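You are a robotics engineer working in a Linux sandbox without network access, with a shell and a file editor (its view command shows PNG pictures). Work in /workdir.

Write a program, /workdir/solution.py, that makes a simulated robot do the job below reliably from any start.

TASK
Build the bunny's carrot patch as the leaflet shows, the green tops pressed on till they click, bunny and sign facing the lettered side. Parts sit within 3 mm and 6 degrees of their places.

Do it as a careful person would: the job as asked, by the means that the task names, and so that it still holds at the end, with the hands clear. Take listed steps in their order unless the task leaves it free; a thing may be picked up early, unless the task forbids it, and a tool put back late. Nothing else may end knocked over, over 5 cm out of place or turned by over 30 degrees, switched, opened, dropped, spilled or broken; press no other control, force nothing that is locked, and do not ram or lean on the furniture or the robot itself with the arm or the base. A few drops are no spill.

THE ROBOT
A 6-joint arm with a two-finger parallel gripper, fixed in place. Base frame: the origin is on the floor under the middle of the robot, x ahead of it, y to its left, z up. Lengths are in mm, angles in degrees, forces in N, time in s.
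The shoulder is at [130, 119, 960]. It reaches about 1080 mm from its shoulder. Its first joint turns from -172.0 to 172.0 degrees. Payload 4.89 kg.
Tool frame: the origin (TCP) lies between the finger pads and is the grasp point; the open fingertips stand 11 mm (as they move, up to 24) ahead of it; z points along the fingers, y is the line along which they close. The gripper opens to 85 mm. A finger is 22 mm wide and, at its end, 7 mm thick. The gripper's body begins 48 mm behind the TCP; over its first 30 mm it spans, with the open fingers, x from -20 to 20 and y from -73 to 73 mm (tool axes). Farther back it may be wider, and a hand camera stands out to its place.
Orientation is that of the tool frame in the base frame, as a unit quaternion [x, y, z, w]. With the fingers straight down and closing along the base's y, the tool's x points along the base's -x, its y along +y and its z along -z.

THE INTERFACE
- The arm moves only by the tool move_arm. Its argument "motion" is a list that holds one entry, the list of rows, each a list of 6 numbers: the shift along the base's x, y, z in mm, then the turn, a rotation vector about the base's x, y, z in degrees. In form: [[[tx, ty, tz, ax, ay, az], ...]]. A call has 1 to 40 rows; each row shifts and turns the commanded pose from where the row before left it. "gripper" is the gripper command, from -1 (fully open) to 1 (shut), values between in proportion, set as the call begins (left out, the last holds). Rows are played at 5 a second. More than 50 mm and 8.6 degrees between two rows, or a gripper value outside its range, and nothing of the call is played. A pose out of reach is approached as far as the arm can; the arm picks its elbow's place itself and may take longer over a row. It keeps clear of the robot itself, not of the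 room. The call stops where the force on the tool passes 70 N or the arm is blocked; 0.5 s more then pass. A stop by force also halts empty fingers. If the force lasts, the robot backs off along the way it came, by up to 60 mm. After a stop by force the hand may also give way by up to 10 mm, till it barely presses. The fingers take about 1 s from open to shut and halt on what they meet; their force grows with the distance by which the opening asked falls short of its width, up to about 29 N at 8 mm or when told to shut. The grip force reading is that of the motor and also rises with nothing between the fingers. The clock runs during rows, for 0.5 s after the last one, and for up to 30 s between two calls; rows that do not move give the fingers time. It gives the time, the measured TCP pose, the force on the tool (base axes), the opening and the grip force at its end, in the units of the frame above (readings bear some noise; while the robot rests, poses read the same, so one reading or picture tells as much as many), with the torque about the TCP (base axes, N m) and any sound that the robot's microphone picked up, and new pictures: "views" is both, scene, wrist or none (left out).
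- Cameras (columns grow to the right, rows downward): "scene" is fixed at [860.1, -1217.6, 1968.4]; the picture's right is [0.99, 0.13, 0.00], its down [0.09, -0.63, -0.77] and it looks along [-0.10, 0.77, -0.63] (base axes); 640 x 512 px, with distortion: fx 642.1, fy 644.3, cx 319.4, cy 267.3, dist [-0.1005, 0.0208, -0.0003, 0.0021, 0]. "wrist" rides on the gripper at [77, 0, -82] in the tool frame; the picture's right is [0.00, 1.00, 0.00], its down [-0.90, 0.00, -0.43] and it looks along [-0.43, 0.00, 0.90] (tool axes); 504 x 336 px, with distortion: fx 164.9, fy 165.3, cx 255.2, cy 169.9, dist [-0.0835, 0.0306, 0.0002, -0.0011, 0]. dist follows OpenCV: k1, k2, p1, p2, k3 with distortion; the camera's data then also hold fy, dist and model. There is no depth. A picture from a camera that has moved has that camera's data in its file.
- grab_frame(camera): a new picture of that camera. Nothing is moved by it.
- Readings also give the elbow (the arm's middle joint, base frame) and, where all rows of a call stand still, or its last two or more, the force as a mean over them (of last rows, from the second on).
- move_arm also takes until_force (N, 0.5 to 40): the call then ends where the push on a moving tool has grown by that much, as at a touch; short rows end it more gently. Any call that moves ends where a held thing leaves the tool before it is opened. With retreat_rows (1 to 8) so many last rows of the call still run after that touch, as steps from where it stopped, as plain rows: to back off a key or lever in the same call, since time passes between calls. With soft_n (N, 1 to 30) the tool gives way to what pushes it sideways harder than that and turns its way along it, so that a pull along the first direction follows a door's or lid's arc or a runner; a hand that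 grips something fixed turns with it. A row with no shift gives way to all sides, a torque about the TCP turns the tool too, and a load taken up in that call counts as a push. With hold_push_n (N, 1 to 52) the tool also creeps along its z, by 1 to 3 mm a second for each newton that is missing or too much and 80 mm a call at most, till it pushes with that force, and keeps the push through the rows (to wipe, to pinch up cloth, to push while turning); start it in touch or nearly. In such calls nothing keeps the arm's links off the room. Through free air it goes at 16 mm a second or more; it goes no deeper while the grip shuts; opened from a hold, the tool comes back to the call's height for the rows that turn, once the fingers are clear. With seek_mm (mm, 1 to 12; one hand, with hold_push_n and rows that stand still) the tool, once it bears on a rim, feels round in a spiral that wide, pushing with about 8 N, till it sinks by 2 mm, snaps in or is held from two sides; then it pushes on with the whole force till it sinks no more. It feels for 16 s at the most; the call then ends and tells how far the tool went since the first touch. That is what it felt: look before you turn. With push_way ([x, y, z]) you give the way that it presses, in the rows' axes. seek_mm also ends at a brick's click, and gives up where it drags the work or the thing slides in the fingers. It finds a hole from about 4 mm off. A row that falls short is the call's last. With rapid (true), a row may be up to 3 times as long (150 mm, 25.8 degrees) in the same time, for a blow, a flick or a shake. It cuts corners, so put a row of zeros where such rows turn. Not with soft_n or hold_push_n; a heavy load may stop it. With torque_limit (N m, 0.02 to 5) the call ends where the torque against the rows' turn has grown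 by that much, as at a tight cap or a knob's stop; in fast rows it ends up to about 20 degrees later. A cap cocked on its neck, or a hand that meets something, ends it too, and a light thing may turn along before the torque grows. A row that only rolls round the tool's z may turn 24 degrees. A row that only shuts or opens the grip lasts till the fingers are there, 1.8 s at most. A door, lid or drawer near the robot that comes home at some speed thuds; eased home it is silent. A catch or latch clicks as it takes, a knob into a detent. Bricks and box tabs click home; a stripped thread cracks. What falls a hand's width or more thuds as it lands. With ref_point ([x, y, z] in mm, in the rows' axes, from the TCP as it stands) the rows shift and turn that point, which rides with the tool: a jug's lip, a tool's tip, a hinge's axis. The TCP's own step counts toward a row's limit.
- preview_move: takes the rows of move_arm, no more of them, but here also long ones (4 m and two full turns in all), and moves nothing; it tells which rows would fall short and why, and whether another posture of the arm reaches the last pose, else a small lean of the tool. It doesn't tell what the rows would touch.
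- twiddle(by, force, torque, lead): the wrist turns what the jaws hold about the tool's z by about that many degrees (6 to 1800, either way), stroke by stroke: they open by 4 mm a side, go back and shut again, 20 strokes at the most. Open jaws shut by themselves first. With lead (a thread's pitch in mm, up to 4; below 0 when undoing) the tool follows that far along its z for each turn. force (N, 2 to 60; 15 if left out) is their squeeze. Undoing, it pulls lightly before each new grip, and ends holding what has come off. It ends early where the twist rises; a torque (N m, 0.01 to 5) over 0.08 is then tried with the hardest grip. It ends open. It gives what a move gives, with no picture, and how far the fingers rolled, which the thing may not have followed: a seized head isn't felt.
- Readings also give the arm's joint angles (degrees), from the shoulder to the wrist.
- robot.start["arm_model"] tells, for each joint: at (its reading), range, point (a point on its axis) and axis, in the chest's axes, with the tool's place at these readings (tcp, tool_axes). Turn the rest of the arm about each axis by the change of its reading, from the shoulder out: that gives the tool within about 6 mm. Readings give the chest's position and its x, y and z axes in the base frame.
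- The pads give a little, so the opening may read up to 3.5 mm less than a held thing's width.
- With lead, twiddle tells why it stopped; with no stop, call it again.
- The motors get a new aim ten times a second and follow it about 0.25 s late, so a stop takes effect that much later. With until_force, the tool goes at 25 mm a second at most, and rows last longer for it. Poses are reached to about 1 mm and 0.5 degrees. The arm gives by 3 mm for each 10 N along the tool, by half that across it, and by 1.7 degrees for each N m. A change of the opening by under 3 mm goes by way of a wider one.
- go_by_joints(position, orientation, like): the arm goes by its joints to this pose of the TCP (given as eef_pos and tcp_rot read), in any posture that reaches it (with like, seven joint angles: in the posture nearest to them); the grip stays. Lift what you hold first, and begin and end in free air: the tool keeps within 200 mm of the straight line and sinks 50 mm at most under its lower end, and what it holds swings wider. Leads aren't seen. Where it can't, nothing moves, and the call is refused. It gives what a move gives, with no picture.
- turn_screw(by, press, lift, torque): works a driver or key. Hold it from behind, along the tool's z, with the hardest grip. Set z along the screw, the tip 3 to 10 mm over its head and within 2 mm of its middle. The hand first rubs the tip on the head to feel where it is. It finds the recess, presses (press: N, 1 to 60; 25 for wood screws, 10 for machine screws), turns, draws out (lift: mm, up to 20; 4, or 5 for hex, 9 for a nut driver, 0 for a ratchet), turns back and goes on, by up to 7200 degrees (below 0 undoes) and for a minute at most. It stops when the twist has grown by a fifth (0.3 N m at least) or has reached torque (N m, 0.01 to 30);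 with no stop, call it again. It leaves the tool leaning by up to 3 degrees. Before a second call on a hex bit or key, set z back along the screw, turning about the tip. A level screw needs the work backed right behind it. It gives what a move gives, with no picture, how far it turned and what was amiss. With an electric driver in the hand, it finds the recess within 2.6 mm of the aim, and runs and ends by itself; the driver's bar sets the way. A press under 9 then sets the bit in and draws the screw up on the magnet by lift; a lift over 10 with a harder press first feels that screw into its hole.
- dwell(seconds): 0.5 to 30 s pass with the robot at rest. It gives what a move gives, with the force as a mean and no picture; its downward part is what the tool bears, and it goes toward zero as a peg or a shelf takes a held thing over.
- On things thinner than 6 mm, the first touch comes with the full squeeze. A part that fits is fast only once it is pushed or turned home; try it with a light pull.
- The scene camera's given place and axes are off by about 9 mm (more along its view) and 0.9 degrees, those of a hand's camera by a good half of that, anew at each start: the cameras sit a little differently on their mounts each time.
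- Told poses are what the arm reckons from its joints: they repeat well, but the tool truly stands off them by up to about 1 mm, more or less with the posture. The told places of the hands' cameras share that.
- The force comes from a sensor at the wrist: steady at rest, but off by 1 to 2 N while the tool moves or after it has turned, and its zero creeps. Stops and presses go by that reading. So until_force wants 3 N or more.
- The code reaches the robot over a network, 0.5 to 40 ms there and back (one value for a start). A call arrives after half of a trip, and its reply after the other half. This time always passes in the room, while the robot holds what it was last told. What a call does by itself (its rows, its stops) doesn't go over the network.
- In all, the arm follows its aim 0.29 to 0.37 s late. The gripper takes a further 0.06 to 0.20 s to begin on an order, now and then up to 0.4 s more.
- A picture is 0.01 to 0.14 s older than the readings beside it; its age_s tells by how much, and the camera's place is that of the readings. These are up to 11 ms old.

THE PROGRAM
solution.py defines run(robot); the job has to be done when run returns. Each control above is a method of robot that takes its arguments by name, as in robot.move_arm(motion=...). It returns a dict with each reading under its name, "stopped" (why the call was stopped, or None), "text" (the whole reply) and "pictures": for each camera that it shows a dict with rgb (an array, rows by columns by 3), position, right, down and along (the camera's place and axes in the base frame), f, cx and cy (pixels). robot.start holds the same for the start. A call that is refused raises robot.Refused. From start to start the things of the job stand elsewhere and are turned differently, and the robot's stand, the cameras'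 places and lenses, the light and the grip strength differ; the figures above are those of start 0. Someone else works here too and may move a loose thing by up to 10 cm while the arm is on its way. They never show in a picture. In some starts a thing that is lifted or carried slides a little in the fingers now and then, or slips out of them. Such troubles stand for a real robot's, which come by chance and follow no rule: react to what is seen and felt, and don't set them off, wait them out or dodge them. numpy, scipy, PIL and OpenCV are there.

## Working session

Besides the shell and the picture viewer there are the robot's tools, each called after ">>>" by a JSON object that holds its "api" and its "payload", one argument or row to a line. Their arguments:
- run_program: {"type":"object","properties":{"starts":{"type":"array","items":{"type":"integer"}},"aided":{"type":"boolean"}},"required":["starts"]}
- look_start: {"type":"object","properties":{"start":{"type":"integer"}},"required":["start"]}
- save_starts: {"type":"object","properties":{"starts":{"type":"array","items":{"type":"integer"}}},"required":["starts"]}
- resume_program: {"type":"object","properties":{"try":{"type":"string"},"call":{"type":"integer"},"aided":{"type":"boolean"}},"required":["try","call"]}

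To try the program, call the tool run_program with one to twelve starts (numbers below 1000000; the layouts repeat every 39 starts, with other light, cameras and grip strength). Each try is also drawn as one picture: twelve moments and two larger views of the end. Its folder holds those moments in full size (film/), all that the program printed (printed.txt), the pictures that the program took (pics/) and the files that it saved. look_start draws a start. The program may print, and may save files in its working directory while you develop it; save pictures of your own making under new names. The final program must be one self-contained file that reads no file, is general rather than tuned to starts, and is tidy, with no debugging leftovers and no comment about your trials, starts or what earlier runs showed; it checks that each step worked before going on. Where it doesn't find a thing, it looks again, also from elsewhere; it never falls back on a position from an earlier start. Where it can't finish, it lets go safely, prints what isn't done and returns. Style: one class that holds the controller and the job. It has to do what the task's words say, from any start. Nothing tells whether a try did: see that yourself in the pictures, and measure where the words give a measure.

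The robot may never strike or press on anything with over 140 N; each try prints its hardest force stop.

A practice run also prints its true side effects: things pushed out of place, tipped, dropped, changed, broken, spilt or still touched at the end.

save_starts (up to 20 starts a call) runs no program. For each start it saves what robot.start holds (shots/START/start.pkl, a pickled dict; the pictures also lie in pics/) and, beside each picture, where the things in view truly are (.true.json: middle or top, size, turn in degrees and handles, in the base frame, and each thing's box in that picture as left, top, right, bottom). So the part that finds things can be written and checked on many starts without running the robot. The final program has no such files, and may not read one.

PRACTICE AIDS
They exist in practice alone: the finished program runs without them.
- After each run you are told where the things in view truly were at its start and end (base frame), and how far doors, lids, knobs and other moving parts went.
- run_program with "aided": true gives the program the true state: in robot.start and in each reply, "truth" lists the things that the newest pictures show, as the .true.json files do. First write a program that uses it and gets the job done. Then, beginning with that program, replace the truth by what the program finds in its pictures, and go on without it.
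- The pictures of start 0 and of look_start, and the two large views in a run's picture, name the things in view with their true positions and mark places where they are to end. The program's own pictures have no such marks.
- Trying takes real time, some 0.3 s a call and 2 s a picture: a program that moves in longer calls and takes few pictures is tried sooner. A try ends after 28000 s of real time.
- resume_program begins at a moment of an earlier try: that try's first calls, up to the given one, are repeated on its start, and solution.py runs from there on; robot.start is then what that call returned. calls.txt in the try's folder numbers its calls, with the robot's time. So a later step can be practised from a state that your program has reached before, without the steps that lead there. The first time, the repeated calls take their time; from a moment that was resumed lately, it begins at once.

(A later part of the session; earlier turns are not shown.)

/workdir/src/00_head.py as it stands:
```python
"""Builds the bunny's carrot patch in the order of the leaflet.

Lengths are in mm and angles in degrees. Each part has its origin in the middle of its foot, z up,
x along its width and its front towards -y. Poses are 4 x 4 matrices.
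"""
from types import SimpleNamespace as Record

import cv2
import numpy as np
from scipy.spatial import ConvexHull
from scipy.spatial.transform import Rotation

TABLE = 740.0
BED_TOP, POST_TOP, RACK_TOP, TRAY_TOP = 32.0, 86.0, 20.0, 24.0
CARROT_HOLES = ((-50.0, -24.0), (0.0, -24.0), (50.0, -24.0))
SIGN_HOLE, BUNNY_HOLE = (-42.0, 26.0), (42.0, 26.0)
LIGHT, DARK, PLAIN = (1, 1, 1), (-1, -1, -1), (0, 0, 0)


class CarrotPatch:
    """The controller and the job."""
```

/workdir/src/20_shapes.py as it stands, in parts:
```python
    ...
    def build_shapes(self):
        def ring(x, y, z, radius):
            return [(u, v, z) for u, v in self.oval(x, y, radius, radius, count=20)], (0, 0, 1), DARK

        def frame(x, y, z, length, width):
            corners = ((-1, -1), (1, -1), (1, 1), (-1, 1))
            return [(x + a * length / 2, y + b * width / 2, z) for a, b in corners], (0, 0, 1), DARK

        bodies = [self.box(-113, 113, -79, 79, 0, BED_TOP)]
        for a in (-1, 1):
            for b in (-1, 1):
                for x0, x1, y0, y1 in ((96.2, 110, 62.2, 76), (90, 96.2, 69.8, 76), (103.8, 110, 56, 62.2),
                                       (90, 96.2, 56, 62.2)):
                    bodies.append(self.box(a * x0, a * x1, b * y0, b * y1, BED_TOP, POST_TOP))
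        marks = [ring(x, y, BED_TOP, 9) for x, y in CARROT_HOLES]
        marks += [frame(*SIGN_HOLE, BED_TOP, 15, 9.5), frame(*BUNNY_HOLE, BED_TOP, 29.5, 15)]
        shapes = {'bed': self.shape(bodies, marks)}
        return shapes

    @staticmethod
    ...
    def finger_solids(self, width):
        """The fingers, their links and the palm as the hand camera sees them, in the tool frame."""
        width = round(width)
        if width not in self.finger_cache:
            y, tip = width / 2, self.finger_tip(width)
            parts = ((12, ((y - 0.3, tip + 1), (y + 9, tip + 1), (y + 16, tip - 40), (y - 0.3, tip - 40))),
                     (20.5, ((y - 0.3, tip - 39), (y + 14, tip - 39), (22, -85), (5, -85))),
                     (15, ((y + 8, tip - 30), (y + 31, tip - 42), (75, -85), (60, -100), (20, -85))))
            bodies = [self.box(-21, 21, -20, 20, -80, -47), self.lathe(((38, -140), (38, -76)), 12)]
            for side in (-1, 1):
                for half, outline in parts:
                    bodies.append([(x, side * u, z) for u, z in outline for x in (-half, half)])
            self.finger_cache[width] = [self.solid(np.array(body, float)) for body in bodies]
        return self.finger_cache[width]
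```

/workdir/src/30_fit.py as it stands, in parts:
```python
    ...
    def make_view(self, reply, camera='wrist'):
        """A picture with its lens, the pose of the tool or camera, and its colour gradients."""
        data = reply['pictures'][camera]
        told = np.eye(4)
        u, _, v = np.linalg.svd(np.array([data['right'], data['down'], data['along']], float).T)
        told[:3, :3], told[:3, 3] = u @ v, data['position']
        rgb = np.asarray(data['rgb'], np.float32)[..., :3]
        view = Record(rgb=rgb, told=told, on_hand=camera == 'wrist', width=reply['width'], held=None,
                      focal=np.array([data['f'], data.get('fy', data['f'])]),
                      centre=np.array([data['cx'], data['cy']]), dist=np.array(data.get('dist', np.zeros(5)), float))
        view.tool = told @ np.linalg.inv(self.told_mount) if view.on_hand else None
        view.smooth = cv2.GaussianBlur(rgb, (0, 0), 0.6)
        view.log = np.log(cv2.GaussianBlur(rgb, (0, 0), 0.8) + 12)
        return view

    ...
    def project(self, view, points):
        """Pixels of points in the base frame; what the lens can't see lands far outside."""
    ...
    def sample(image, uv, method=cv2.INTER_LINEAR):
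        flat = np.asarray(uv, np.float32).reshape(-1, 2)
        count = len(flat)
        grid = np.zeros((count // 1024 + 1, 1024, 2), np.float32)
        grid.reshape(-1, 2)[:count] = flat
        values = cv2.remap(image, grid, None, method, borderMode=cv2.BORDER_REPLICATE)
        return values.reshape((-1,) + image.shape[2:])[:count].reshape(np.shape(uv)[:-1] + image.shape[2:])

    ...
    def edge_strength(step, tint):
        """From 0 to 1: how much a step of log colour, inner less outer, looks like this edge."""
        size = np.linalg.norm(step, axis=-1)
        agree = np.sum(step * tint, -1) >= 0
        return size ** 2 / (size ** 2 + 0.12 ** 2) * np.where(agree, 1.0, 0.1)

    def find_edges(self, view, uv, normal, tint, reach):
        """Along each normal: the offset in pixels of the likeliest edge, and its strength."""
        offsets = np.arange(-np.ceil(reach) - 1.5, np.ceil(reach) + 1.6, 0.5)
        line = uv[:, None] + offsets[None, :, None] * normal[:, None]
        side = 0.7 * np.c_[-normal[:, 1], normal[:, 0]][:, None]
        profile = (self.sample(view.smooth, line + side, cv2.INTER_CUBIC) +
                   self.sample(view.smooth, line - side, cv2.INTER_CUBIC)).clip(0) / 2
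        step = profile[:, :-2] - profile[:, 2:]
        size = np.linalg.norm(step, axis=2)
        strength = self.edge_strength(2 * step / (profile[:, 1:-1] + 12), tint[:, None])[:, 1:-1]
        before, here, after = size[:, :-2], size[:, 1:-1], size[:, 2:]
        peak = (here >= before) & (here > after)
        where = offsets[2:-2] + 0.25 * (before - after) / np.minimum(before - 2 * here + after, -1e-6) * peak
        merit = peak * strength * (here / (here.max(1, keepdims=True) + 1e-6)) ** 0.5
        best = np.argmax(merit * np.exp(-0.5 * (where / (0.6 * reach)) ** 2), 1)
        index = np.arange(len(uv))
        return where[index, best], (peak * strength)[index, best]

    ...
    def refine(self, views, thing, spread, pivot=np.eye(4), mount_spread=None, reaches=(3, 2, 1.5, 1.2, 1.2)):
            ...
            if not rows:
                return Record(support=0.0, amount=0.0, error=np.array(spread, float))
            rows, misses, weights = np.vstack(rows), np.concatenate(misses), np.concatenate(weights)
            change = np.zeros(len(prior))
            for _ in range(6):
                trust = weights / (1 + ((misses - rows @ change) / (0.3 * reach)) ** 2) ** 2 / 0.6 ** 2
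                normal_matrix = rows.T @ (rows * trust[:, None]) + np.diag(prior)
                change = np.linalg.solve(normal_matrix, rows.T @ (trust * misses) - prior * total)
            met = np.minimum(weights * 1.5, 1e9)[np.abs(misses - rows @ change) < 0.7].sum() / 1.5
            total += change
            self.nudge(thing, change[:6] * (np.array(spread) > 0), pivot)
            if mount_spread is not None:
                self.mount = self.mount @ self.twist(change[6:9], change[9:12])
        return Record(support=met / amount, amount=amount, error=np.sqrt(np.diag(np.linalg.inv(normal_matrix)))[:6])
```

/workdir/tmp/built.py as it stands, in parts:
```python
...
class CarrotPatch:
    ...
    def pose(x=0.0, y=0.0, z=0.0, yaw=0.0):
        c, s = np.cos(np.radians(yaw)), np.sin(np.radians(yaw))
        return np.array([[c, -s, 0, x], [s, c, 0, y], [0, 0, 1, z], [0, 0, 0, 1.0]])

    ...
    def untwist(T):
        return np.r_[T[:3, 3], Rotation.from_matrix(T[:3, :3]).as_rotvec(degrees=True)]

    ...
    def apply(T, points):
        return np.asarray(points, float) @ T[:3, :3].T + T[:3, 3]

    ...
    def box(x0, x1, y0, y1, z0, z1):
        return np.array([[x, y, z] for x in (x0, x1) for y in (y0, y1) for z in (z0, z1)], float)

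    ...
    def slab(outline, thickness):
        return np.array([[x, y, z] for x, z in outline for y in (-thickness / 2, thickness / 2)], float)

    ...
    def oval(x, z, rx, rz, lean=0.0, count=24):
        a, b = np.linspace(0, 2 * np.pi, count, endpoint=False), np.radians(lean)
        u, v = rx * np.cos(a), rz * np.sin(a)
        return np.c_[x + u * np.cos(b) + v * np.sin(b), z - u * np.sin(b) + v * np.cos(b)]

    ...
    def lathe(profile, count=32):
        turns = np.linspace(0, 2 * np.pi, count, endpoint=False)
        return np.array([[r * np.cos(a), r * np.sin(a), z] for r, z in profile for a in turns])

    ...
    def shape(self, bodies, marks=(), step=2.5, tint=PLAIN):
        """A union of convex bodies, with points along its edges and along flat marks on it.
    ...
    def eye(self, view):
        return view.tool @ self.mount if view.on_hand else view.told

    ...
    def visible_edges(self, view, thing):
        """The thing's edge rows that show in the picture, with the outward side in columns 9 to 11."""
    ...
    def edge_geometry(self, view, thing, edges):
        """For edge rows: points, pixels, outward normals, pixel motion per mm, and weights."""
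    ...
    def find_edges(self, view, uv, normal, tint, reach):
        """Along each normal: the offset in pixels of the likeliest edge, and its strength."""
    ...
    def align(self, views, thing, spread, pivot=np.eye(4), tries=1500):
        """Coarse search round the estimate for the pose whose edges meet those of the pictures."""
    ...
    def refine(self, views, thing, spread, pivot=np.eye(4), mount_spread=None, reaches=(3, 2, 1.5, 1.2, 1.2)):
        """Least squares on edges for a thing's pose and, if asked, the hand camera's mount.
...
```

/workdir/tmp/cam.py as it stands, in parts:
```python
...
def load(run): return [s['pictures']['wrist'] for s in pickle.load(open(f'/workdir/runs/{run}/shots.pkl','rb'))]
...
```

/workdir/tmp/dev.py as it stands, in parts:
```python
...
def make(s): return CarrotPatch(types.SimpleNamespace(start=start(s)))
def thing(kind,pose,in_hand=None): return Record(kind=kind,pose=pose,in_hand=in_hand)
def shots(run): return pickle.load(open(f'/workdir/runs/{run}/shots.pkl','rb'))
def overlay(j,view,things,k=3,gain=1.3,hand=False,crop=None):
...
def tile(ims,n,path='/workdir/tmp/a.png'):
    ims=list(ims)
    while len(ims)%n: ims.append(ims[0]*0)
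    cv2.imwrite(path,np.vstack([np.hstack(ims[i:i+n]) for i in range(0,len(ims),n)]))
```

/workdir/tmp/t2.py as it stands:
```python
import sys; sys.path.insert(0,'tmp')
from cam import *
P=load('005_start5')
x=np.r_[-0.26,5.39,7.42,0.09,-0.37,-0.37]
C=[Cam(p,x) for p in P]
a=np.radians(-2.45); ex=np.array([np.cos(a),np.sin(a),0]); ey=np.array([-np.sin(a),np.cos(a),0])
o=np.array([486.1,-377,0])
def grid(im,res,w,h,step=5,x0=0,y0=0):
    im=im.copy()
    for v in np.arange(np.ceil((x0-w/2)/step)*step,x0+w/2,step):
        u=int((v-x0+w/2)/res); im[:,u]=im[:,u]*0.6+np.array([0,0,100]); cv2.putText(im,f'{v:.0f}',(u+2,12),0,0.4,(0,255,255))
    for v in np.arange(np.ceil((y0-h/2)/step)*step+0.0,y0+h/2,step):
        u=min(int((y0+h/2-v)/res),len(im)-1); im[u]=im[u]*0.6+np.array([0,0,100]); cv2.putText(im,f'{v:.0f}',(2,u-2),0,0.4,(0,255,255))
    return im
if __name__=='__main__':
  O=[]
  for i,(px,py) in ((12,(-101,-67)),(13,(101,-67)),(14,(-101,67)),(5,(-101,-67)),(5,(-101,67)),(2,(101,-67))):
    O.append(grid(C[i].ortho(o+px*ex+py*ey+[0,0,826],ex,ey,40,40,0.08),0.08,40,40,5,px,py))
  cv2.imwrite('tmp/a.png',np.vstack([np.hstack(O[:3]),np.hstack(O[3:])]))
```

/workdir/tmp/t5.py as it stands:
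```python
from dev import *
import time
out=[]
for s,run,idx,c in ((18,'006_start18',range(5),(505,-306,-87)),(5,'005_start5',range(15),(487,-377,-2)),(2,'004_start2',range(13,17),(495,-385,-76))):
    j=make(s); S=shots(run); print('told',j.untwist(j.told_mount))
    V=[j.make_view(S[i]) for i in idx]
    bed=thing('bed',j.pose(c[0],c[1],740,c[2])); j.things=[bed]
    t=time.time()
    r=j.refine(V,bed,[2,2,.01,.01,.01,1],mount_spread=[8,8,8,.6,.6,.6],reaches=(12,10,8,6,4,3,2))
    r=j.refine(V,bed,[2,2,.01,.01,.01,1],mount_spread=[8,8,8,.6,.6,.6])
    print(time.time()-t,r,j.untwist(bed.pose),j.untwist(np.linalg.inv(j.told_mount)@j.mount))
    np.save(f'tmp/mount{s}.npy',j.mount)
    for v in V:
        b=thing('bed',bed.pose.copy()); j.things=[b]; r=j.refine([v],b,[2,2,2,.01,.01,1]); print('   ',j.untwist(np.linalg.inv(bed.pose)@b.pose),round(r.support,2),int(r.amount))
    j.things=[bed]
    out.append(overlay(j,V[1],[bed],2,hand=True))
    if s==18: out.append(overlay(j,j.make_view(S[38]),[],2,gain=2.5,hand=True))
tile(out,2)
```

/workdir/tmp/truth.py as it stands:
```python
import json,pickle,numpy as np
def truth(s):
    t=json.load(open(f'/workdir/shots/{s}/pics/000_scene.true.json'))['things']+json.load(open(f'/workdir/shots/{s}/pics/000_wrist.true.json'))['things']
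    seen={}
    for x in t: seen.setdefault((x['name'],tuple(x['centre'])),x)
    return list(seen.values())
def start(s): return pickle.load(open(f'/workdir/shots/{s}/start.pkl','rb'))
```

```bash
cd /workdir; python3 - <<'E'
import re
def sub(f,a,b):
    s=open(f).read(); assert a in s,(f,a); open(f,'w').write(s.replace(a,b))
sub('src/00_head.py','= 32.0, 86.0','= 30.0, 86.0')
sub('src/20_shapes.py','''((96.2, 110, 62.2, 76), (90, 96.2, 69.8, 76), (103.8, 110, 56, 62.2),
                                       (90, 96.2, 56, 62.2))''','''((96.1, 109.8, 62.1, 75.8), (90.1, 96.1, 69.8, 75.8),
                                       (103.8, 109.8, 56.1, 62.1), (90.1, 96.1, 56.1, 62.1))''')
sub('src/20_shapes.py','BED_TOP, 9)','BED_TOP, 9.4)')
sub('src/20_shapes.py','15, 9.5)','15.6, 9.6)')
sub('src/20_shapes.py','29.5, 15)','29.6, 15.6)')
sub('src/30_fit.py','view.smooth = cv2.GaussianBlur(rgb, (0, 0), 0.6)','view.linear = cv2.GaussianBlur((rgb / 255) ** 2, (0, 0), 0.6)')
sub('src/30_fit.py','''        profile = (self.sample(view.smooth, line + side, cv2.INTER_CUBIC) +
                   self.sample(view.smooth, line - side, cv2.INTER_CUBIC)).clip(0) / 2
        step = profile[:, :-2] - profile[:, 2:]
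        size = np.linalg.norm(step, axis=2)
        strength = self.edge_strength(2 * step / (profile[:, 1:-1] + 12), tint[:, None])[:, 1:-1]
''','''        profile = (self.sample(view.linear, line + side, cv2.INTER_CUBIC) +
                   self.sample(view.linear, line - side, cv2.INTER_CUBIC)).clip(0) / 2
        size = np.linalg.norm(profile[:, :-2] - profile[:, 2:], axis=2)
        log = np.log(255 * np.sqrt(profile) + 12)
        step = 2 * (log[:, 1:-3] - log[:, 3:-1])
        strength, contrast = self.edge_strength(step, tint[:, None]), np.linalg.norm(step, axis=2)
''')
sub('src/30_fit.py','(here / (here.max(1, keepdims=True) + 1e-6)) ** 0.5','np.sqrt(contrast)')
sub('src/30_fit.py','np.minimum(before - 2 * here + after, -1e-6)','np.minimum(before - 2 * here + after, -1e-9)')
sub('src/30_fit.py','met = np.minimum(weights * 1.5, 1e9)[np.abs(misses - rows @ change) < 0.7].sum() / 1.5','met = weights[np.abs(misses - rows @ change) < 0.7].sum()')
E
sed -i 's/for v in V:$/for v in V[:0]:/' tmp/t5.py; python3 tmp/t5.py; cat > tmp/t4.py <<'E'
from dev import *
from t2 import grid
j=make(18); S=shots('006_start18'); j.mount=np.load('tmp/mount18.npy')
def vert(i,c,yaw,dy,w,h,z0,res,gain=1.6,step=10):
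    v=j.make_view(S[i]); a=np.radians(yaw); ex=np.array([np.cos(a),np.sin(a),0]); ey=np.array([-np.sin(a),np.cos(a),0])
    x,z=np.meshgrid(np.arange(-w/2,w/2,res)+res/2,np.arange(h/2,-h/2,-res)-res/2)
    im=j.sample(v.rgb,j.project(v,np.r_[c,740+z0]+dy*ey+x[...,None]*ex+z[...,None]*np.array([0,0,1])),cv2.INTER_CUBIC)[...,::-1]
    return grid(np.clip(im*float(gain),0,255).astype(np.uint8),res,w,h,step,0,z0)
if __name__=='__main__':
  A=np.hstack([vert(16,[375.2,-366.2],67,-7,64,144,68,0.16,2),vert(18,[375.2,-366.2],67,7,64,144,68,0.16),vert(25,[545.2,-525.2],-91,-4,70,144,72,0.16),vert(37,[562.2,-732.2],-140,0,50,144,68,0.16),vert(32,[404.2,-569.2],-91,0,44,144,68,0.16,2)])
  B=vert(5,[391.2,25.8],-119,-3,140,60,35,0.16); B2=vert(7,[522.2,-47.2],-119,3,140,60,35,0.16)
  B=np.hstack([B,B2]); B=np.pad(B,((0,0),(0,A.shape[1]-B.shape[1]),(0,0)))
  cv2.imwrite('tmp/a.png',np.vstack([A,B]))
E
python3 tmp/t4.py
```

```text
told [ 77.81   0.87 -80.99 -19.98 -19.98  88.39]
0.40337681770324707 namespace(support=np.float64(0.8983175663104515), amount=np.float64(3050.3575568106253), error=array([0.15, 0.15, 0.01, 0.01, 0.01, 0.28])) [ 503.56 -305.03  740.      0.     -0.    -87.03] [-1.16  1.88  1.28  0.46  0.04  0.28]
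told [ 77.99  -0.6  -81.21 -20.02 -19.95  88.35]
1.1449804306030273 namespace(support=np.float64(0.5902047779944017), amount=np.float64(9165.189786294379), error=array([0.08, 0.08, 0.01, 0.01, 0.01, 0.07])) [ 485.83 -376.65  740.     -0.     -0.01   -2.52] [-0.45  3.56  8.15  0.01 -0.36 -0.34]
told [ 76.88  -1.59 -81.02 -20.04 -19.95  88.33]
0.2765355110168457 namespace(support=np.float64(0.8924060551529397), amount=np.float64(2395.674469089603), error=array([0.19, 0.19, 0.01, 0.01, 0.01, 0.51])) [ 494.79 -386.5   740.      0.01   -0.    -75.66] [ 2.8  -1.53 -3.59  0.23  0.37  0.26]
```

View /workdir/tmp/a.png

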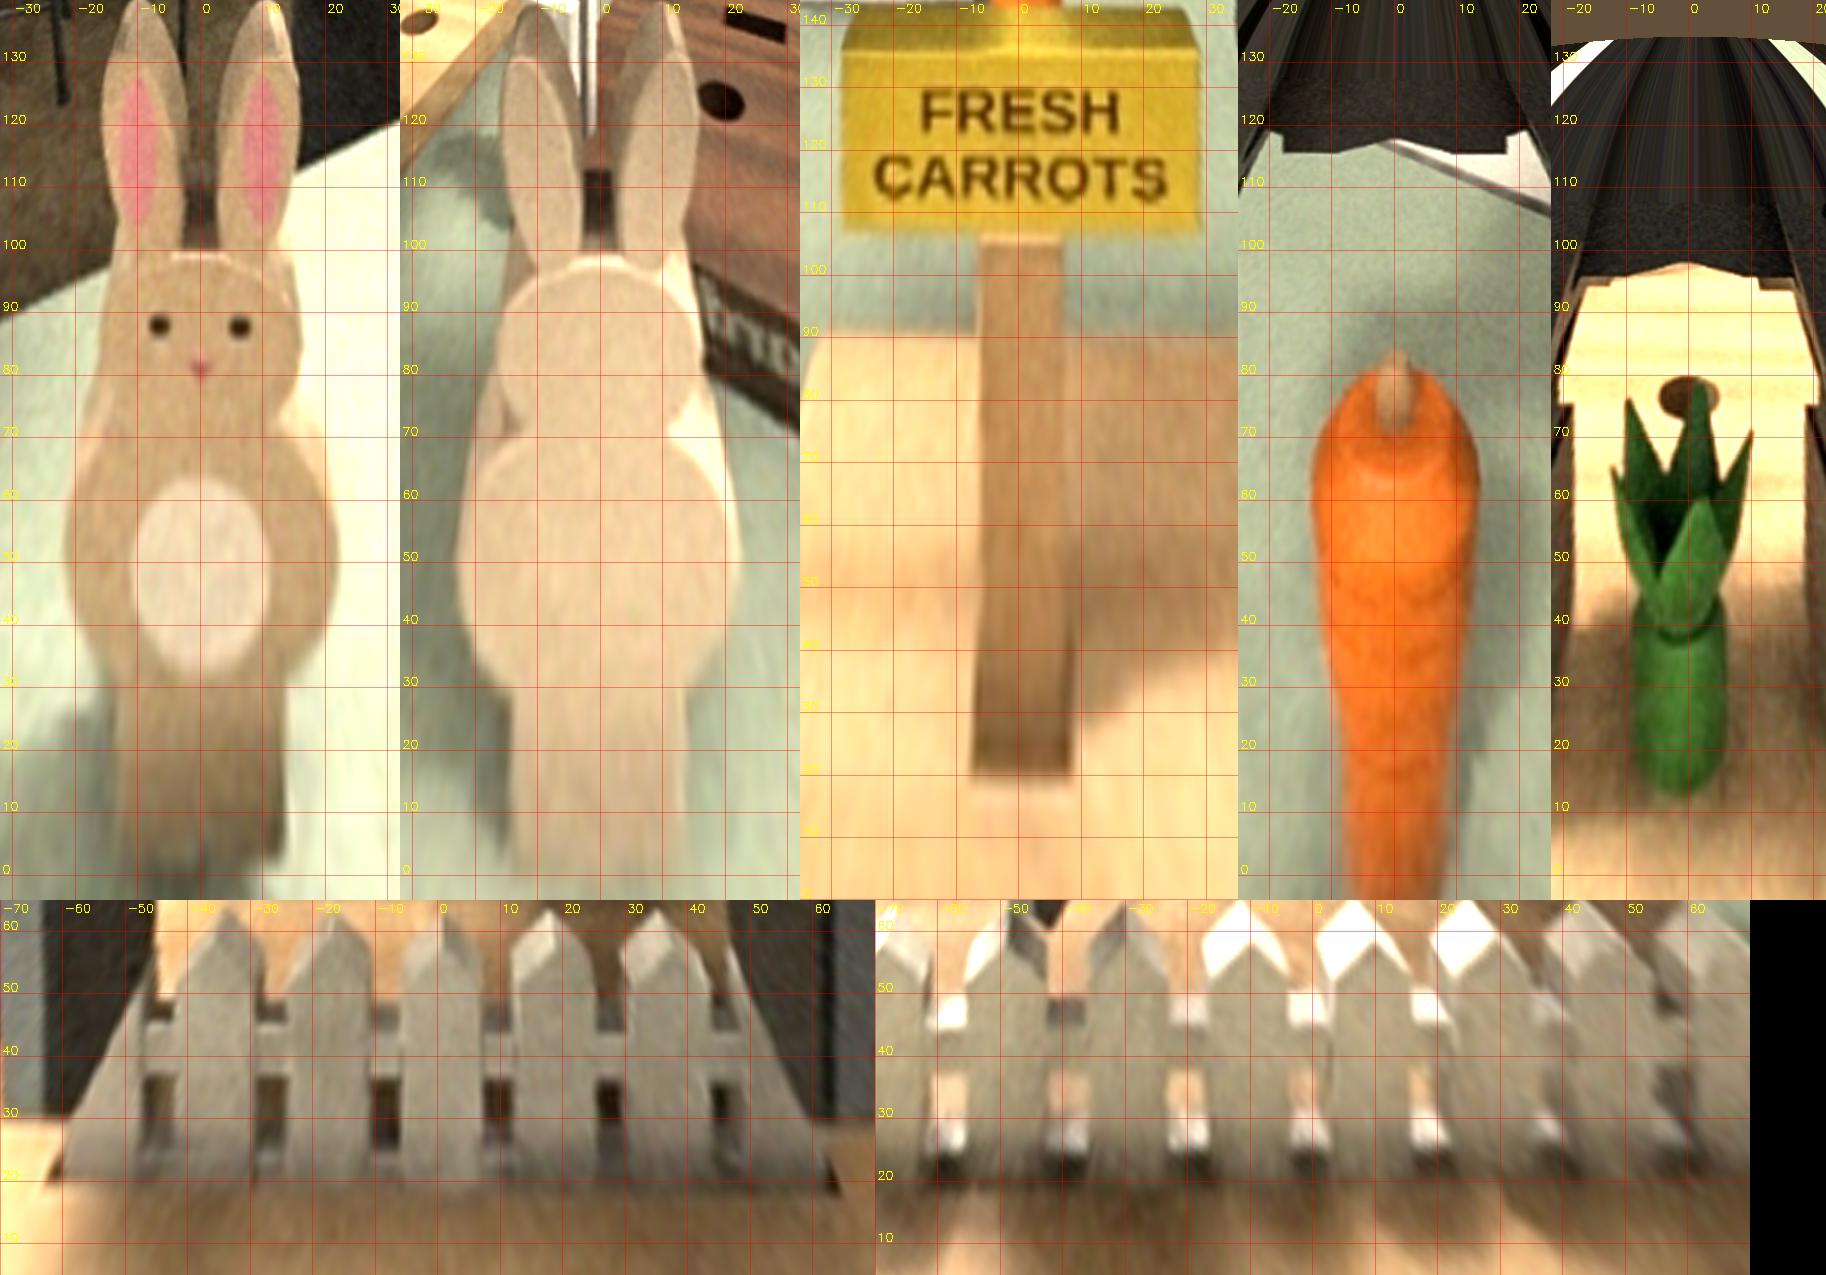

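```bash
cd /workdir; python3 - <<'E'
def sub(f,a,b):
    s=open(f).read(); assert a in s,(f,a); open(f,'w').write(s.replace(a,b))
sub('src/20_shapes.py','''        return shapes
''','''        marks = [frame(0, y, RACK_TOP, length + 2, 7.6) for y, length in RACK_SLOTS]
        shapes['rack'] = self.shape([self.box(-107.5, 107.5, -95, 95, 0, RACK_TOP)], marks[:0], 4)
        marks = [ring(x, 0, TRAY_TOP, 9.4) for x, _ in TRAY_PEGS] + [frame(45, 70, TRAY_TOP, 29.6, 15.6)]
        shapes['tray'] = self.shape([self.box(-95, 95, -105, 105, 0, TRAY_TOP)], marks, 3)
        for kind, length, count in (('long fence', 190, 9), ('short fence', 122, 7)):
            bodies = [self.box(6 - length / 2, length / 2 - 6, -2.2, 2.2, z, z + 8) for z in (9, 30)]
            for x in np.linspace(-0.5, 0.5, count) * (length - 13):
                picket = ((-6.5, 0), (6.5, 0), (6.5, 45), (0, 52), (-6.5, 45))
                bodies.append(self.slab([(x + u, z) for u, z in picket], 6))
            shapes[kind] = self.shape(bodies, step=2)
        shapes['sign'] = self.shape([self.box(-7, 7, -4, 4, 0, 101), self.box(-29, 29, -4, 4, 100, 130)], step=2)
        bodies = [self.box(-14, 14, -7, 7, 0, 40), self.slab(self.oval(0, 50, 23, 24), 14),
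                  self.slab(self.oval(0, 83, 17, 15.5), 14)]
        bodies += [self.slab(self.oval(10 * side, 113, 6, 18, 8 * side), 14) for side in (-1, 1)]
        shapes['bunny'] = self.shape(bodies, step=2)
        bodies = [self.lathe(((7.5, 0), (8.5, 22))),
                  self.lathe(((8.5, 22), (11.3, 40), (13.5, 60), (12, 68), (9, 72))),
                  self.lathe(((3, 71), (3, 80), (2, 82)), 16)]
        shapes['carrot'] = self.shape(bodies, step=1.5)
        bodies = [self.lathe(((7.5, 0), (7.5, 20))), self.lathe(((6, 19), (11, 44)), 16)]
        shapes['top'] = self.shape(bodies, step=1.5)
        return shapes
''')
sub('src/00_head.py','LIGHT,','''RACK_SLOTS = ((-75.0, 122), (-25.0, 122), (25.0, 190), (75.0, 190))
TRAY_PEGS = ((-62.0, -70.0), (0.0, -70.0), (62.0, -70.0))
TRAY_SIGN = (-45.0, 70.0)
LIGHT,''')
sub('src/20_shapes.py','''((12, ((y - 0.3, tip + 1), (y + 9, tip + 1), (y + 16, tip - 40), (y - 0.3, tip - 40))),
                     (20.5, ((y - 0.3, tip - 39), (y + 14, tip - 39), (22, -85), (5, -85))),
                     (15, ((y + 8, tip - 30), (y + 31, tip - 42), (75, -85), (60, -100), (20, -85))))
            bodies = [self.box(-21, 21, -20, 20, -80, -47), self.lathe(((38, -140), (38, -76)), 12)]''','''((11.5, ((y, tip), (y + 8, tip), (y + 15, tip - 12), (y + 15, tip - 38), (y, tip - 38))),
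                     (19.5, ((y + 1, tip - 43), (y + 8, tip - 37), (y + 16, tip - 43), (22, -85), (6, -85))),
                     (14, ((y + 8, tip - 40), (y + 24, tip - 48), (y + 31, tip - 55), (73, -85), (60, -100),
                           (20, -85))))
            bodies = [self.box(-19, 19, -20, 20, -80, -68), self.lathe(((38, -140), (38, -75)), 12)]''')
E
cat > tmp/t7.py <<'E'
from dev import *
j=make(18); S=shots('006_start18'); j.mount=np.load('tmp/mount18.npy')
out=[]
def do(kind,c,idx,spread=[2,2,.01,.01,.01,1.5],show=None,gain=1.5):
    V=[j.make_view(S[i]) for i in idx]; t=thing(kind,j.pose(*c)); j.things=[t]
    j.align(V,t,spread); r=j.refine(V,t,spread); print(kind,j.untwist(t.pose),round(r.support,2),int(r.amount),r.error)
    for i in show or []: out.append(overlay(j,V[idx.index(i)],[t],4,gain,hand=True,crop=(330,620)))
    return t,V
if __name__=='__main__':
    do('bunny',(376,-367,740,67),[15,16,17,18,19,20],show=[16,18,20])
    do('sign',(546,-526,746,-91),[24,25,26,27],show=[25,27])
    do('carrot',(563,-733,740,0),[36,37],show=[37])
    do('top',(405,-570,764,-91),[30,31,32],show=[31,32],gain=2.5)
    do('long fence',(523,-48,746,-119),[7,8,9],show=[7,9])
    do('short fence',(392,25,746,-119),[5,6,12],show=[6,12])
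    do('tray',(475,-570,740,-91),[24,25,26,30])
    do('rack',(457,-12,740,-119),[5,6,7,8,11])
    tile(out,6)
E
python3 tmp/t7.py
```

```text
bunny [ 374.59 -366.14  740.      0.     -0.     67.45] 0.57 1236 [0.14 0.14 0.01 0.01 0.01 0.18]
sign [ 545.24 -525.73  746.      0.      0.    -91.22] 0.72 545 [0.18 0.17 0.01 0.01 0.01 0.14]
carrot [ 562.86 -733.27  740.     -0.     -0.     -0.31] 0.65 252 [0.25 0.26 0.01 0.01 0.01 1.46]
top [ 404.26 -567.96  764.     -0.      0.    -91.17] 0.42 300 [0.19 0.23 0.01 0.01 0.01 1.42]
long fence [ 522.01  -47.16  746.     -0.     -0.   -119.52] 0.47 1161 [0.19 0.18 0.01 0.01 0.01 0.04]
short fence [ 390.58   25.59  746.     -0.      0.   -119.49] 0.62 1008 [0.19 0.19 0.01 0.01 0.01 0.06]
tray [ 473.88 -569.02  740.     -0.      0.    -91.46] 0.82 936 [0.18 0.17 0.01 0.01 0.01 0.04]
rack [ 456.18  -10.69  740.     -0.     -0.   -119.49] 0.65 783 [0.16 0.15 0.01 0.01 0.01 0.04]
```

View /workdir/tmp/a.png

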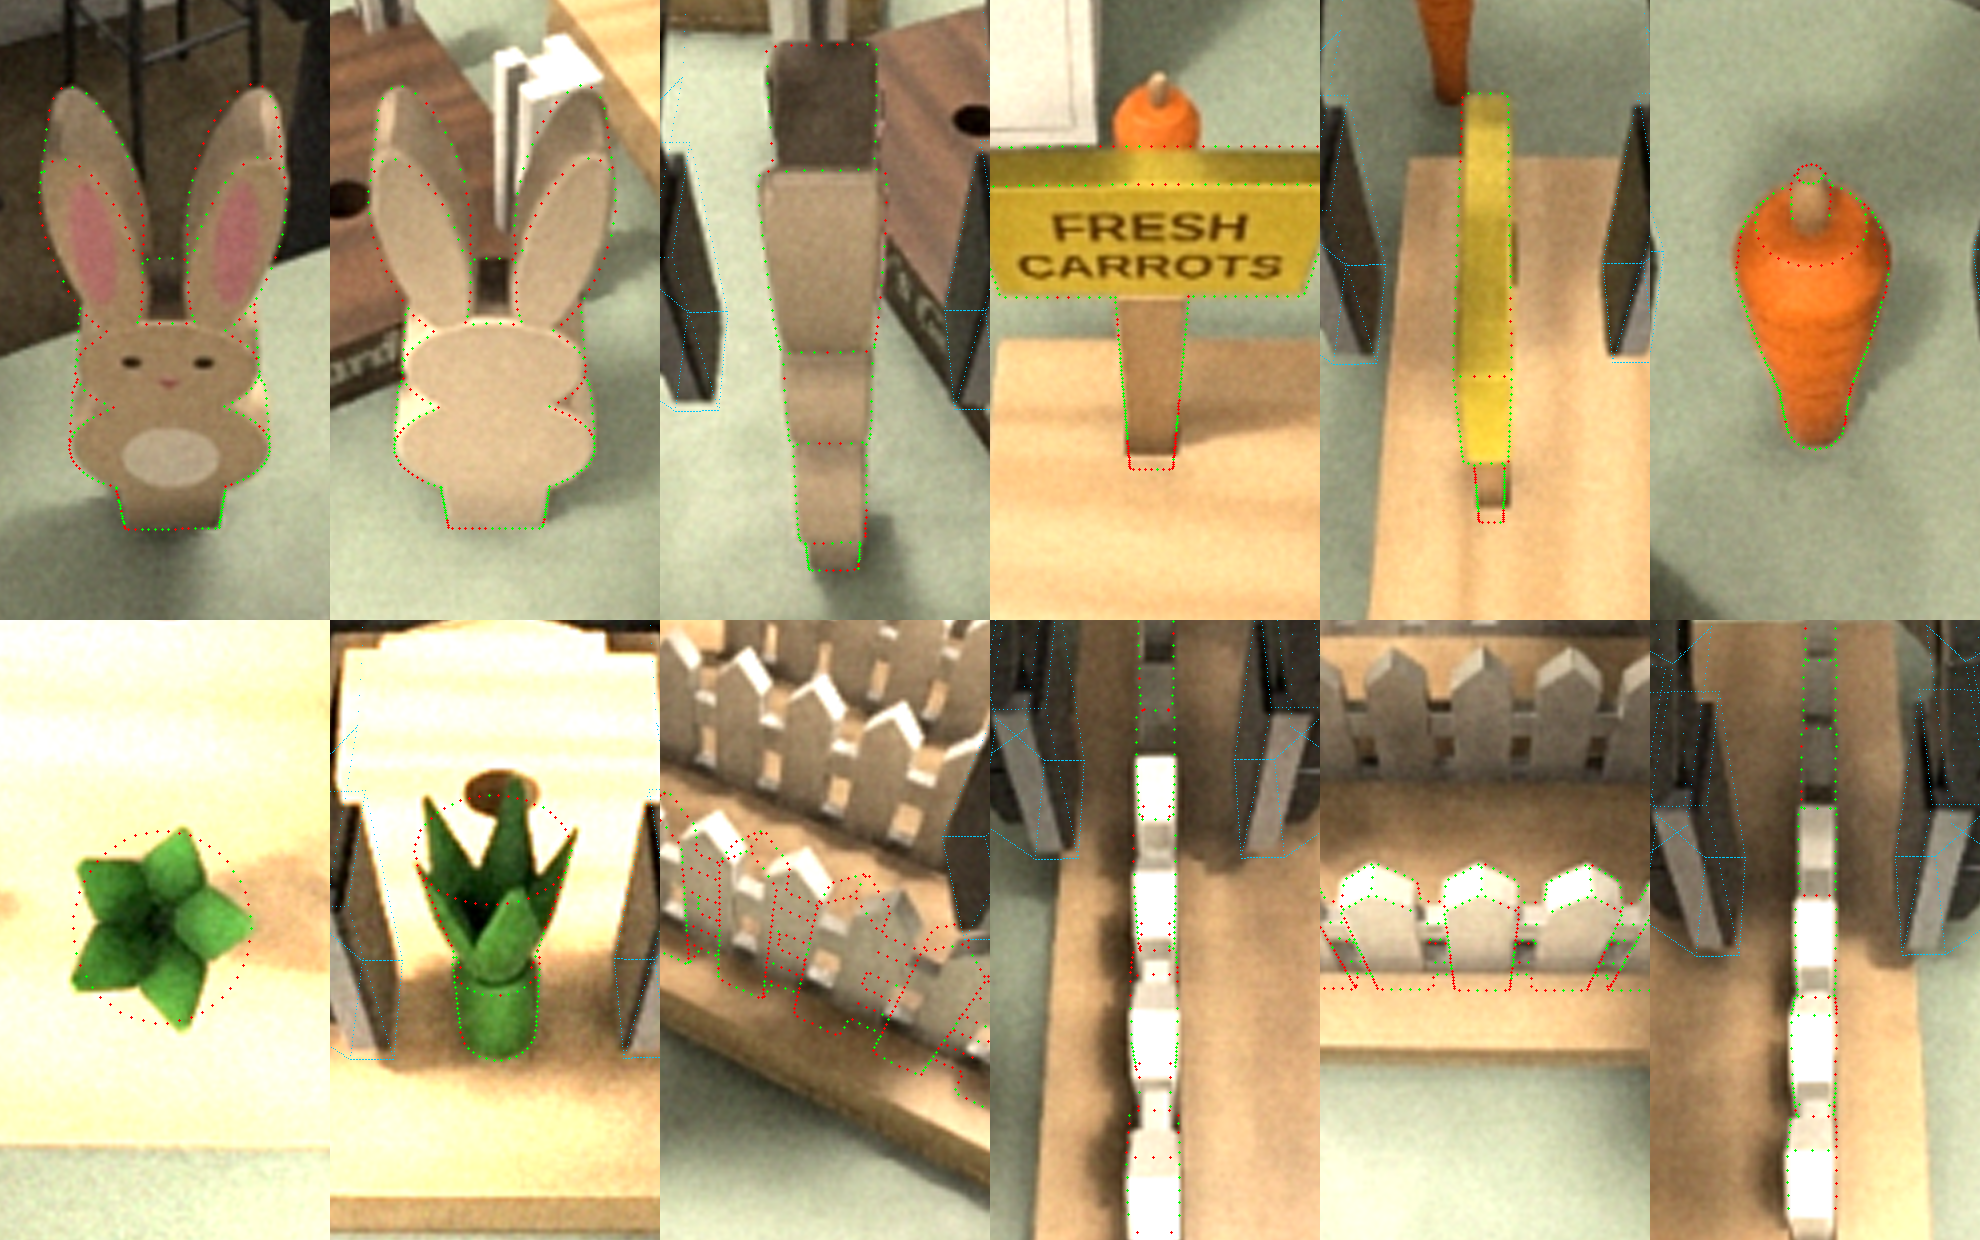

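```bash
cd /workdir; sed -i "s/('long fence', 190, 9)/('long fence', 190, 10)/" src/20_shapes.py; cat > tmp/t5.py <<'E'
from dev import *
for s,run,idx,c in ((5,'005_start5',range(15),(487,-377,-2)),):
    j=make(s); S=shots(run)
    V=[j.make_view(S[i]) for i in idx]
    bed=thing('bed',j.pose(c[0],c[1],740,c[2])); j.things=[bed]
    for k in range(4):
        r=j.refine(V,bed,[2,2,.01,.01,.01,1],mount_spread=[8,8,8,.6,.6,.6],reaches=(12,10,8,6,4,3,2) if k==0 else (3,2,1.5,1.2))
        print(r.support,j.untwist(bed.pose),j.untwist(np.linalg.inv(j.told_mount)@j.mount))
    np.save(f'tmp/mount{s}.npy',j.mount)
    for v in V:
        b=thing('bed',bed.pose.copy()); j.things=[b]; r=j.refine([v],b,[2,2,2,.5,.5,1]); print('   ',j.untwist(np.linalg.inv(bed.pose)@b.pose),round(r.support,2),int(r.amount))
E
python3 tmp/t5.py
```

```text
0.5313620056308788 [ 485.71 -376.64  740.     -0.     -0.     -2.43] [-0.29  1.09  6.93 -0.03 -0.37 -0.39]
0.5829060618986648 [ 485.81 -376.66  740.      0.     -0.01   -2.58] [-0.44  3.48  8.1   0.02 -0.39 -0.28]
0.8475603151788351 [ 485.85 -377.1   740.      0.     -0.01   -2.43] [-0.33  4.48  8.59  0.06 -0.37 -0.43]
0.8478727546516324 [ 485.85 -377.1   740.      0.01   -0.01   -2.43] [-0.33  4.48  8.59  0.06 -0.37 -0.43]
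    [ 0.23  0.06  0.   -0.   -0.03  0.02] 0.89 714
    [ 0.02  0.14 -0.11  0.06 -0.    0.01] 0.89 926
    [ 0.07 -0.09  0.24 -0.03  0.01  0.  ] 0.77 665
    [-0.15 -0.02  0.08 -0.06  0.04  0.  ] 0.84 531
    [-0.07 -0.09 -0.04 -0.02 -0.01 -0.03] 0.89 496
    [ 0.1   0.16  0.15  0.04 -0.04  0.  ] 0.79 836
    [-0.06 -0.   -0.1  -0.01 -0.01  0.02] 0.88 710
    [ 0.19 -0.08 -0.22  0.03 -0.01  0.01] 0.9 925
    [ 0.06  0.1   0.01 -0.02 -0.06  0.03] 0.79 659
    [ 0.26  0.26 -0.03  0.06 -0.06 -0.02] 0.86 537
    [-0.15  0.06 -0.02 -0.01  0.04 -0.01] 0.89 503
    [-0.13 -0.16 -0.05  0.04 -0.04 -0.04] 0.86 843
    [-0.28 -0.14  0.21 -0.01  0.09 -0.08] 0.81 303
    [ 0.12  0.04  0.03  0.03 -0.05  0.02] 0.77 223
    [-0.06 -0.2   0.03  0.    0.02  0.01] 0.86 362
```

```bash
cd /workdir; cat > tmp/t8.py <<'E'
from dev import *
from scipy.optimize import least_squares
from scipy.spatial import cKDTree
j=make(18); S=shots('006_start18'); j.mount=np.load('tmp/mount18.npy')
V={i:j.make_view(S[i]) for i in range(43)}
bed=thing('bed',j.pose(503.56,-305.03,740,-87.03)); tray=thing('tray',j.pose(473.88,-569.02,740,-91.46)); rack=thing('rack',j.pose(456.18,-10.69,740,-119.49))
j.things=[bed,tray,rack]
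for k in range(3): r=j.refine([V[i] for i in (0,1,2,3,4,15,16,17,19,20,24,25,26)],bed,[2,2,.01,.01,.01,1],mount_spread=[8,8,8,.6,.6,.6]); print(r.support,j.untwist(np.linalg.inv(j.told_mount)@j.mount))
np.save('tmp/mount18.npy',j.mount)
def fitshape(kind,build,p0,insts,sig=1.0,iters=4,reach=(2.5,2,1.5,1.2),fixz=True):
    p=np.array(p0,float); j.shapes[kind]=build(p)
    items=[]
    for c,idx in insts:
        t=thing(kind,j.pose(*c)); j.things=[bed,tray,rack,t]; vs=[V[i] for i in idx]
        j.align(vs,t,[1.5,1.5,0,0,0,0 if kind in('top','carrot') else 1]); items.append((t,vs))
    for it in range(iters):
        tg=[]
        for t,vs in items:
            j.things=[bed,tray,rack,t]
            r=j.refine(vs,t,[2,2,.01,.01,.01,.01 if kind in('top','carrot') else 1])
            for v in vs:
                tv=thing(kind,t.pose.copy()); j.things=[bed,tray,rack,tv]; j.refine([v],tv,[.2,.2,.1,.01,.01,.01])
                e=j.visible_edges(v,tv)
                if len(e)<5: continue
                _,uv,n,_,w=j.edge_geometry(v,tv,e); m,s=j.find_edges(v,uv,n,e[:,12:15],reach[it]); k=s>.3
                tg.append((tv,v,(uv+m[:,None]*n)[k],n[k],np.sqrt(w*s)[k]))
        def res(q):
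            j.shapes[kind]=build(q); out=[]; j.things=[]
            for tv,v,Q,N,w in tg:
                e=j.visible_edges(v,tv); _,uv,n,_,_=j.edge_geometry(v,tv,e)
                _,i=cKDTree(np.c_[uv,n*8]).query(np.c_[Q,N*8]); out.append(w*np.sum((Q-uv[i])*n[i],1))
            return np.concatenate(out)
        r0=res(p); J=np.array([(res(p+d*.15)-res(p-d*.15))/.3 for d in np.eye(len(p))]).T; J[abs(J)>6]=0
        x=np.zeros(len(p))
        for _ in range(8):
            w=1/(1+((r0+J@x)/(.3*reach[it]))**2)**2
            x=np.linalg.solve(J.T@(J*w[:,None])+np.eye(len(p))/sig**2*.36,-J.T@(w*r0)-(p-p0)/sig**2*.36)
        p+=x; j.shapes[kind]=build(p); print(kind,round(r.support,2),np.median(abs(r0)).round(3),p)
    return items,p
out=[]
def show(items,k,ids,gain=1.5):
    t,vs=items[k]; j.things=[bed,tray,rack,t]
    for i in ids: out.append(overlay(j,V[i],[t],4,gain,crop=(330,520)))
def carrot(p):
    return j.shape([j.lathe(((p[0],0),(p[1],22))),j.lathe(((p[1],22),(p[2],32),(p[3],42),(p[4],52),(p[5],p[6]),(p[7],67),(p[8],p[9]))),j.lathe(((p[10],71),(p[10],p[11]),(p[12],82)),16)],step=1.5)
it,_=fitshape('carrot',carrot,[7.5,8.5,10.3,11.8,13,13.5,60,12.5,9,72,3,79.5,1.5],[((563,-733,740,0),[36,37]),((627.3,-190.3,740,0),[8,9,10,11,2]),((633.3,-529.3,740,0),[26,27,28,29])],iters=4); show(it,0,[36,37]); show(it,1,[9]); show(it,2,[27])
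def bunny(p):
    b=[j.box(-p[0],p[0],-7,7,0,40),j.slab(j.oval(0,p[1],p[2],p[3]),14),j.slab(j.oval(0,p[4],p[5],p[6]),14)]
    return j.shape(b+[j.slab(j.oval(p[7]*s,p[8],p[9],p[10],p[11]*s),p[12]) for s in (-1,1)],step=2)
it,_=fitshape('bunny',bunny,[14,50,23,24,83,17,15.5,10,113,6,18,8,14],[((374.6,-366.1,740,67.4),[15,16,17,18,19,20])],sig=2); show(it,0,[18,20])
def fence(L,n):
    def f(p):
        b=[j.box(6-L/2,L/2-6,-p[0],p[0],z0,z1) for z0,z1 in ((p[1],p[2]),(p[3],p[4]))]
        for x in np.linspace(-.5,.5,n)*(L-2*p[5]): b.append(j.slab([(x+u,z) for u,z in ((-p[5],0),(p[5],0),(p[5],p[6]),(0,p[7]),(-p[5],p[6]))],2*p[8]))
        return j.shape(b,step=2)
    return f
it,_=fitshape('short fence',fence(122,7),[2.2,9,17,30,38,6.5,45,52,3],[((390.6,25.6,746,-119.5),[5,6,12,9])]); show(it,0,[6,12])
it,_=fitshape('long fence',fence(190,10),[2.2,9,17,30,38,6.5,45,52,3],[((522,-47.2,746,-119.5),[7,8,9])]); show(it,0,[7,9])
# leaf tips by triangulation
def top(p):
    b=[j.lathe(((p[0],0),(p[0],p[1])))]
    for k in range(5):
        tip=p[8+3*k:11+3*k]; d=np.r_[tip[:2]/np.linalg.norm(tip[:2]),0]; base=d*p[2]+[0,0,p[3]]
        ax=tip-base; L=np.linalg.norm(ax); ax/=L; u=np.cross(ax,d); u/=np.linalg.norm(u); w=np.cross(ax,u)
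        q=j.lathe(((p[4],0),(p[5],.35*L),(p[6],.7*L),(p[7],L)),10); b.append(base+q@np.array([u,w,ax]))
    return j.shape(b,step=1.5)
def ray(v,uv):
    K=np.array([[v.focal[0],0,v.centre[0]],[0,v.focal[1],v.centre[1]],[0,0,1]]); n=cv2.undistortPoints(np.array(uv,float).reshape(-1,1,2),K,v.dist).reshape(-1,2); e=j.eye(v); return e[:3,3],np.c_[n,np.ones(len(n))]@e[:3,:3].T
T=j.pose(404.26,-567.96,764,-91.46)
def to_px(i,pts):
    t=thing('top',T); j.things=[]; e=j.visible_edges(V[i],t); uv=j.edge_geometry(V[i],t,e)[1]; c=(uv.min(0)+uv.max(0))/2*4
    return (c-(np.array(pts)-[165,310]))/4-.5
a=to_px(31,[(183,208),(253,303),(185,410),(73,368),(80,243)]); b=to_px(32,[(186,155),(247,207),(196,277),(90,250),(97,175)])
o1,d1=ray(V[31],a); o2,d2=ray(V[32],b); tips=[]
for u,w in zip(d1,d2):
    s=np.linalg.lstsq(np.c_[u,-w],o2-o1,rcond=None)[0]; tips.append(j.apply(np.linalg.inv(T),(o1+s[0]*u+o2+s[1]*w)/2))
print(np.array(tips))
it,p=fitshape('top',top,np.r_[7.5,20,3,18,2.5,3.8,2.6,.5,np.ravel(tips)],[((404.26,-567.96,764,-91.46),[30,31,32]),((405.9,-506,764,-91.46),[30,32,16,17,26]),((402.7,-630,764,-91.46),[30,31,32,26])],sig=1.5)
show(it,0,[31,32],2.5); tile(out,6)
E
python3 tmp/t8.py
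```

```text
0.8662605398150641 [-1.47  2.02  1.21  0.52  0.19 -0.06]
0.8648928375715366 [-1.47  2.02  1.21  0.52  0.19 -0.06]
0.8646977842375658 [-1.47  2.02  1.21  0.52  0.19 -0.06]
carrot 0.74 0.267 [ 7.68  8.84 10.   11.74 12.66 13.25 61.53 12.68  9.05 72.7   2.93 79.21  1.65]
carrot 0.76 0.216 [ 7.74  8.63 10.3  11.54 12.62 13.28 61.63 12.85  9.06 72.88  3.05 78.69  1.68]
carrot 0.74 0.199 [ 7.8   8.71  9.89 11.65 12.57 13.21 61.04 12.93  9.13 72.98  3.   79.44  1.72]
carrot 0.73 0.189 [ 7.95  8.56 10.3  11.51 12.6  13.16 60.66 12.97  9.2  72.97  3.02 79.54  1.73]
bunny 0.57 0.356 [ 13.71  50.01  22.62  25.2   83.76  16.83  15.32   9.51 112.31   5.84  19.02  10.    12.87]
bunny 0.74 0.214 [ 13.69  49.95  22.59  25.47  84.03  16.83  15.4    9.47 112.29   5.86  19.    10.18  12.74]
bunny 0.74 0.2 [ 13.69  50.03  22.55  25.56  84.18  16.82  15.3    9.46 112.28   5.86  19.03  10.22  12.69]
bunny 0.74 0.195 [ 13.72  50.05  22.52  25.61  84.28  16.82  15.23   9.46 112.24   5.86  19.07  10.2   12.67]
short fence 0.71 0.291 [ 2.01  9.   16.74 29.63 37.2   6.34 45.43 52.12  2.82]
short fence 0.76 0.209 [ 1.95  9.   16.87 29.51 37.12  6.31 45.48 52.16  2.82]
short fence 0.77 0.206 [ 1.93  9.   16.91 29.48 37.11  6.31 45.51 52.16  2.81]
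short fence 0.76 0.205 [ 1.93  9.   16.92 29.51 37.12  6.31 45.5  52.16  2.81]
long fence 0.77 0.258 [ 1.95  9.   17.41 29.73 37.36  6.42 45.35 52.29  2.81]
long fence 0.82 0.146 [ 1.89  9.   17.38 29.64 37.35  6.43 45.4  52.31  2.8 ]
long fence 0.82 0.144 [ 1.89  9.   17.42 29.66 37.38  6.44 45.4  52.34  2.79]
long fence 0.82 0.141 [ 1.89  8.99 17.44 29.67 37.41  6.44 45.39 52.36  2.79]
[[  2.74  11.04  47.31]
 [ 11.06   0.23  47.28]
 [  3.66 -11.21  45.81]
 [ -9.79  -7.01  46.42]
 [ -9.73   6.74  47.32]]
top 0.55 0.41 [  7.53  19.99   2.31  17.26   2.36   3.62   2.89   0.55   2.97  10.96  47.03  11.27   0.12  47.16   3.41 -10.94  46.36  -9.59  -6.75  46.1   -9.79   6.77  47.36]
top 0.6 0.34 [  7.52  19.86   2.19  17.23   2.25   3.51   2.92   0.6    2.96  10.87  47.02  11.35   0.04  47.17   3.35 -10.88  46.51  -9.39  -6.82  46.2   -9.84   6.74  47.32]
top 0.62 0.317 [  7.52  19.74   2.04  17.07   2.38   3.43   2.91   0.64   3.06  10.93  47.03  11.34  -0.03  47.23   3.33 -10.86  46.7   -9.26  -6.95  46.26  -9.81   6.76  47.21]
top 0.63 0.301 [  7.51  19.57   1.85  16.83   2.64   3.31   2.98   0.64   3.1   10.94  46.88  11.34  -0.04  47.09   3.36 -10.84  46.7   -9.31  -6.97  46.2   -9.81   6.74  47.17]
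```

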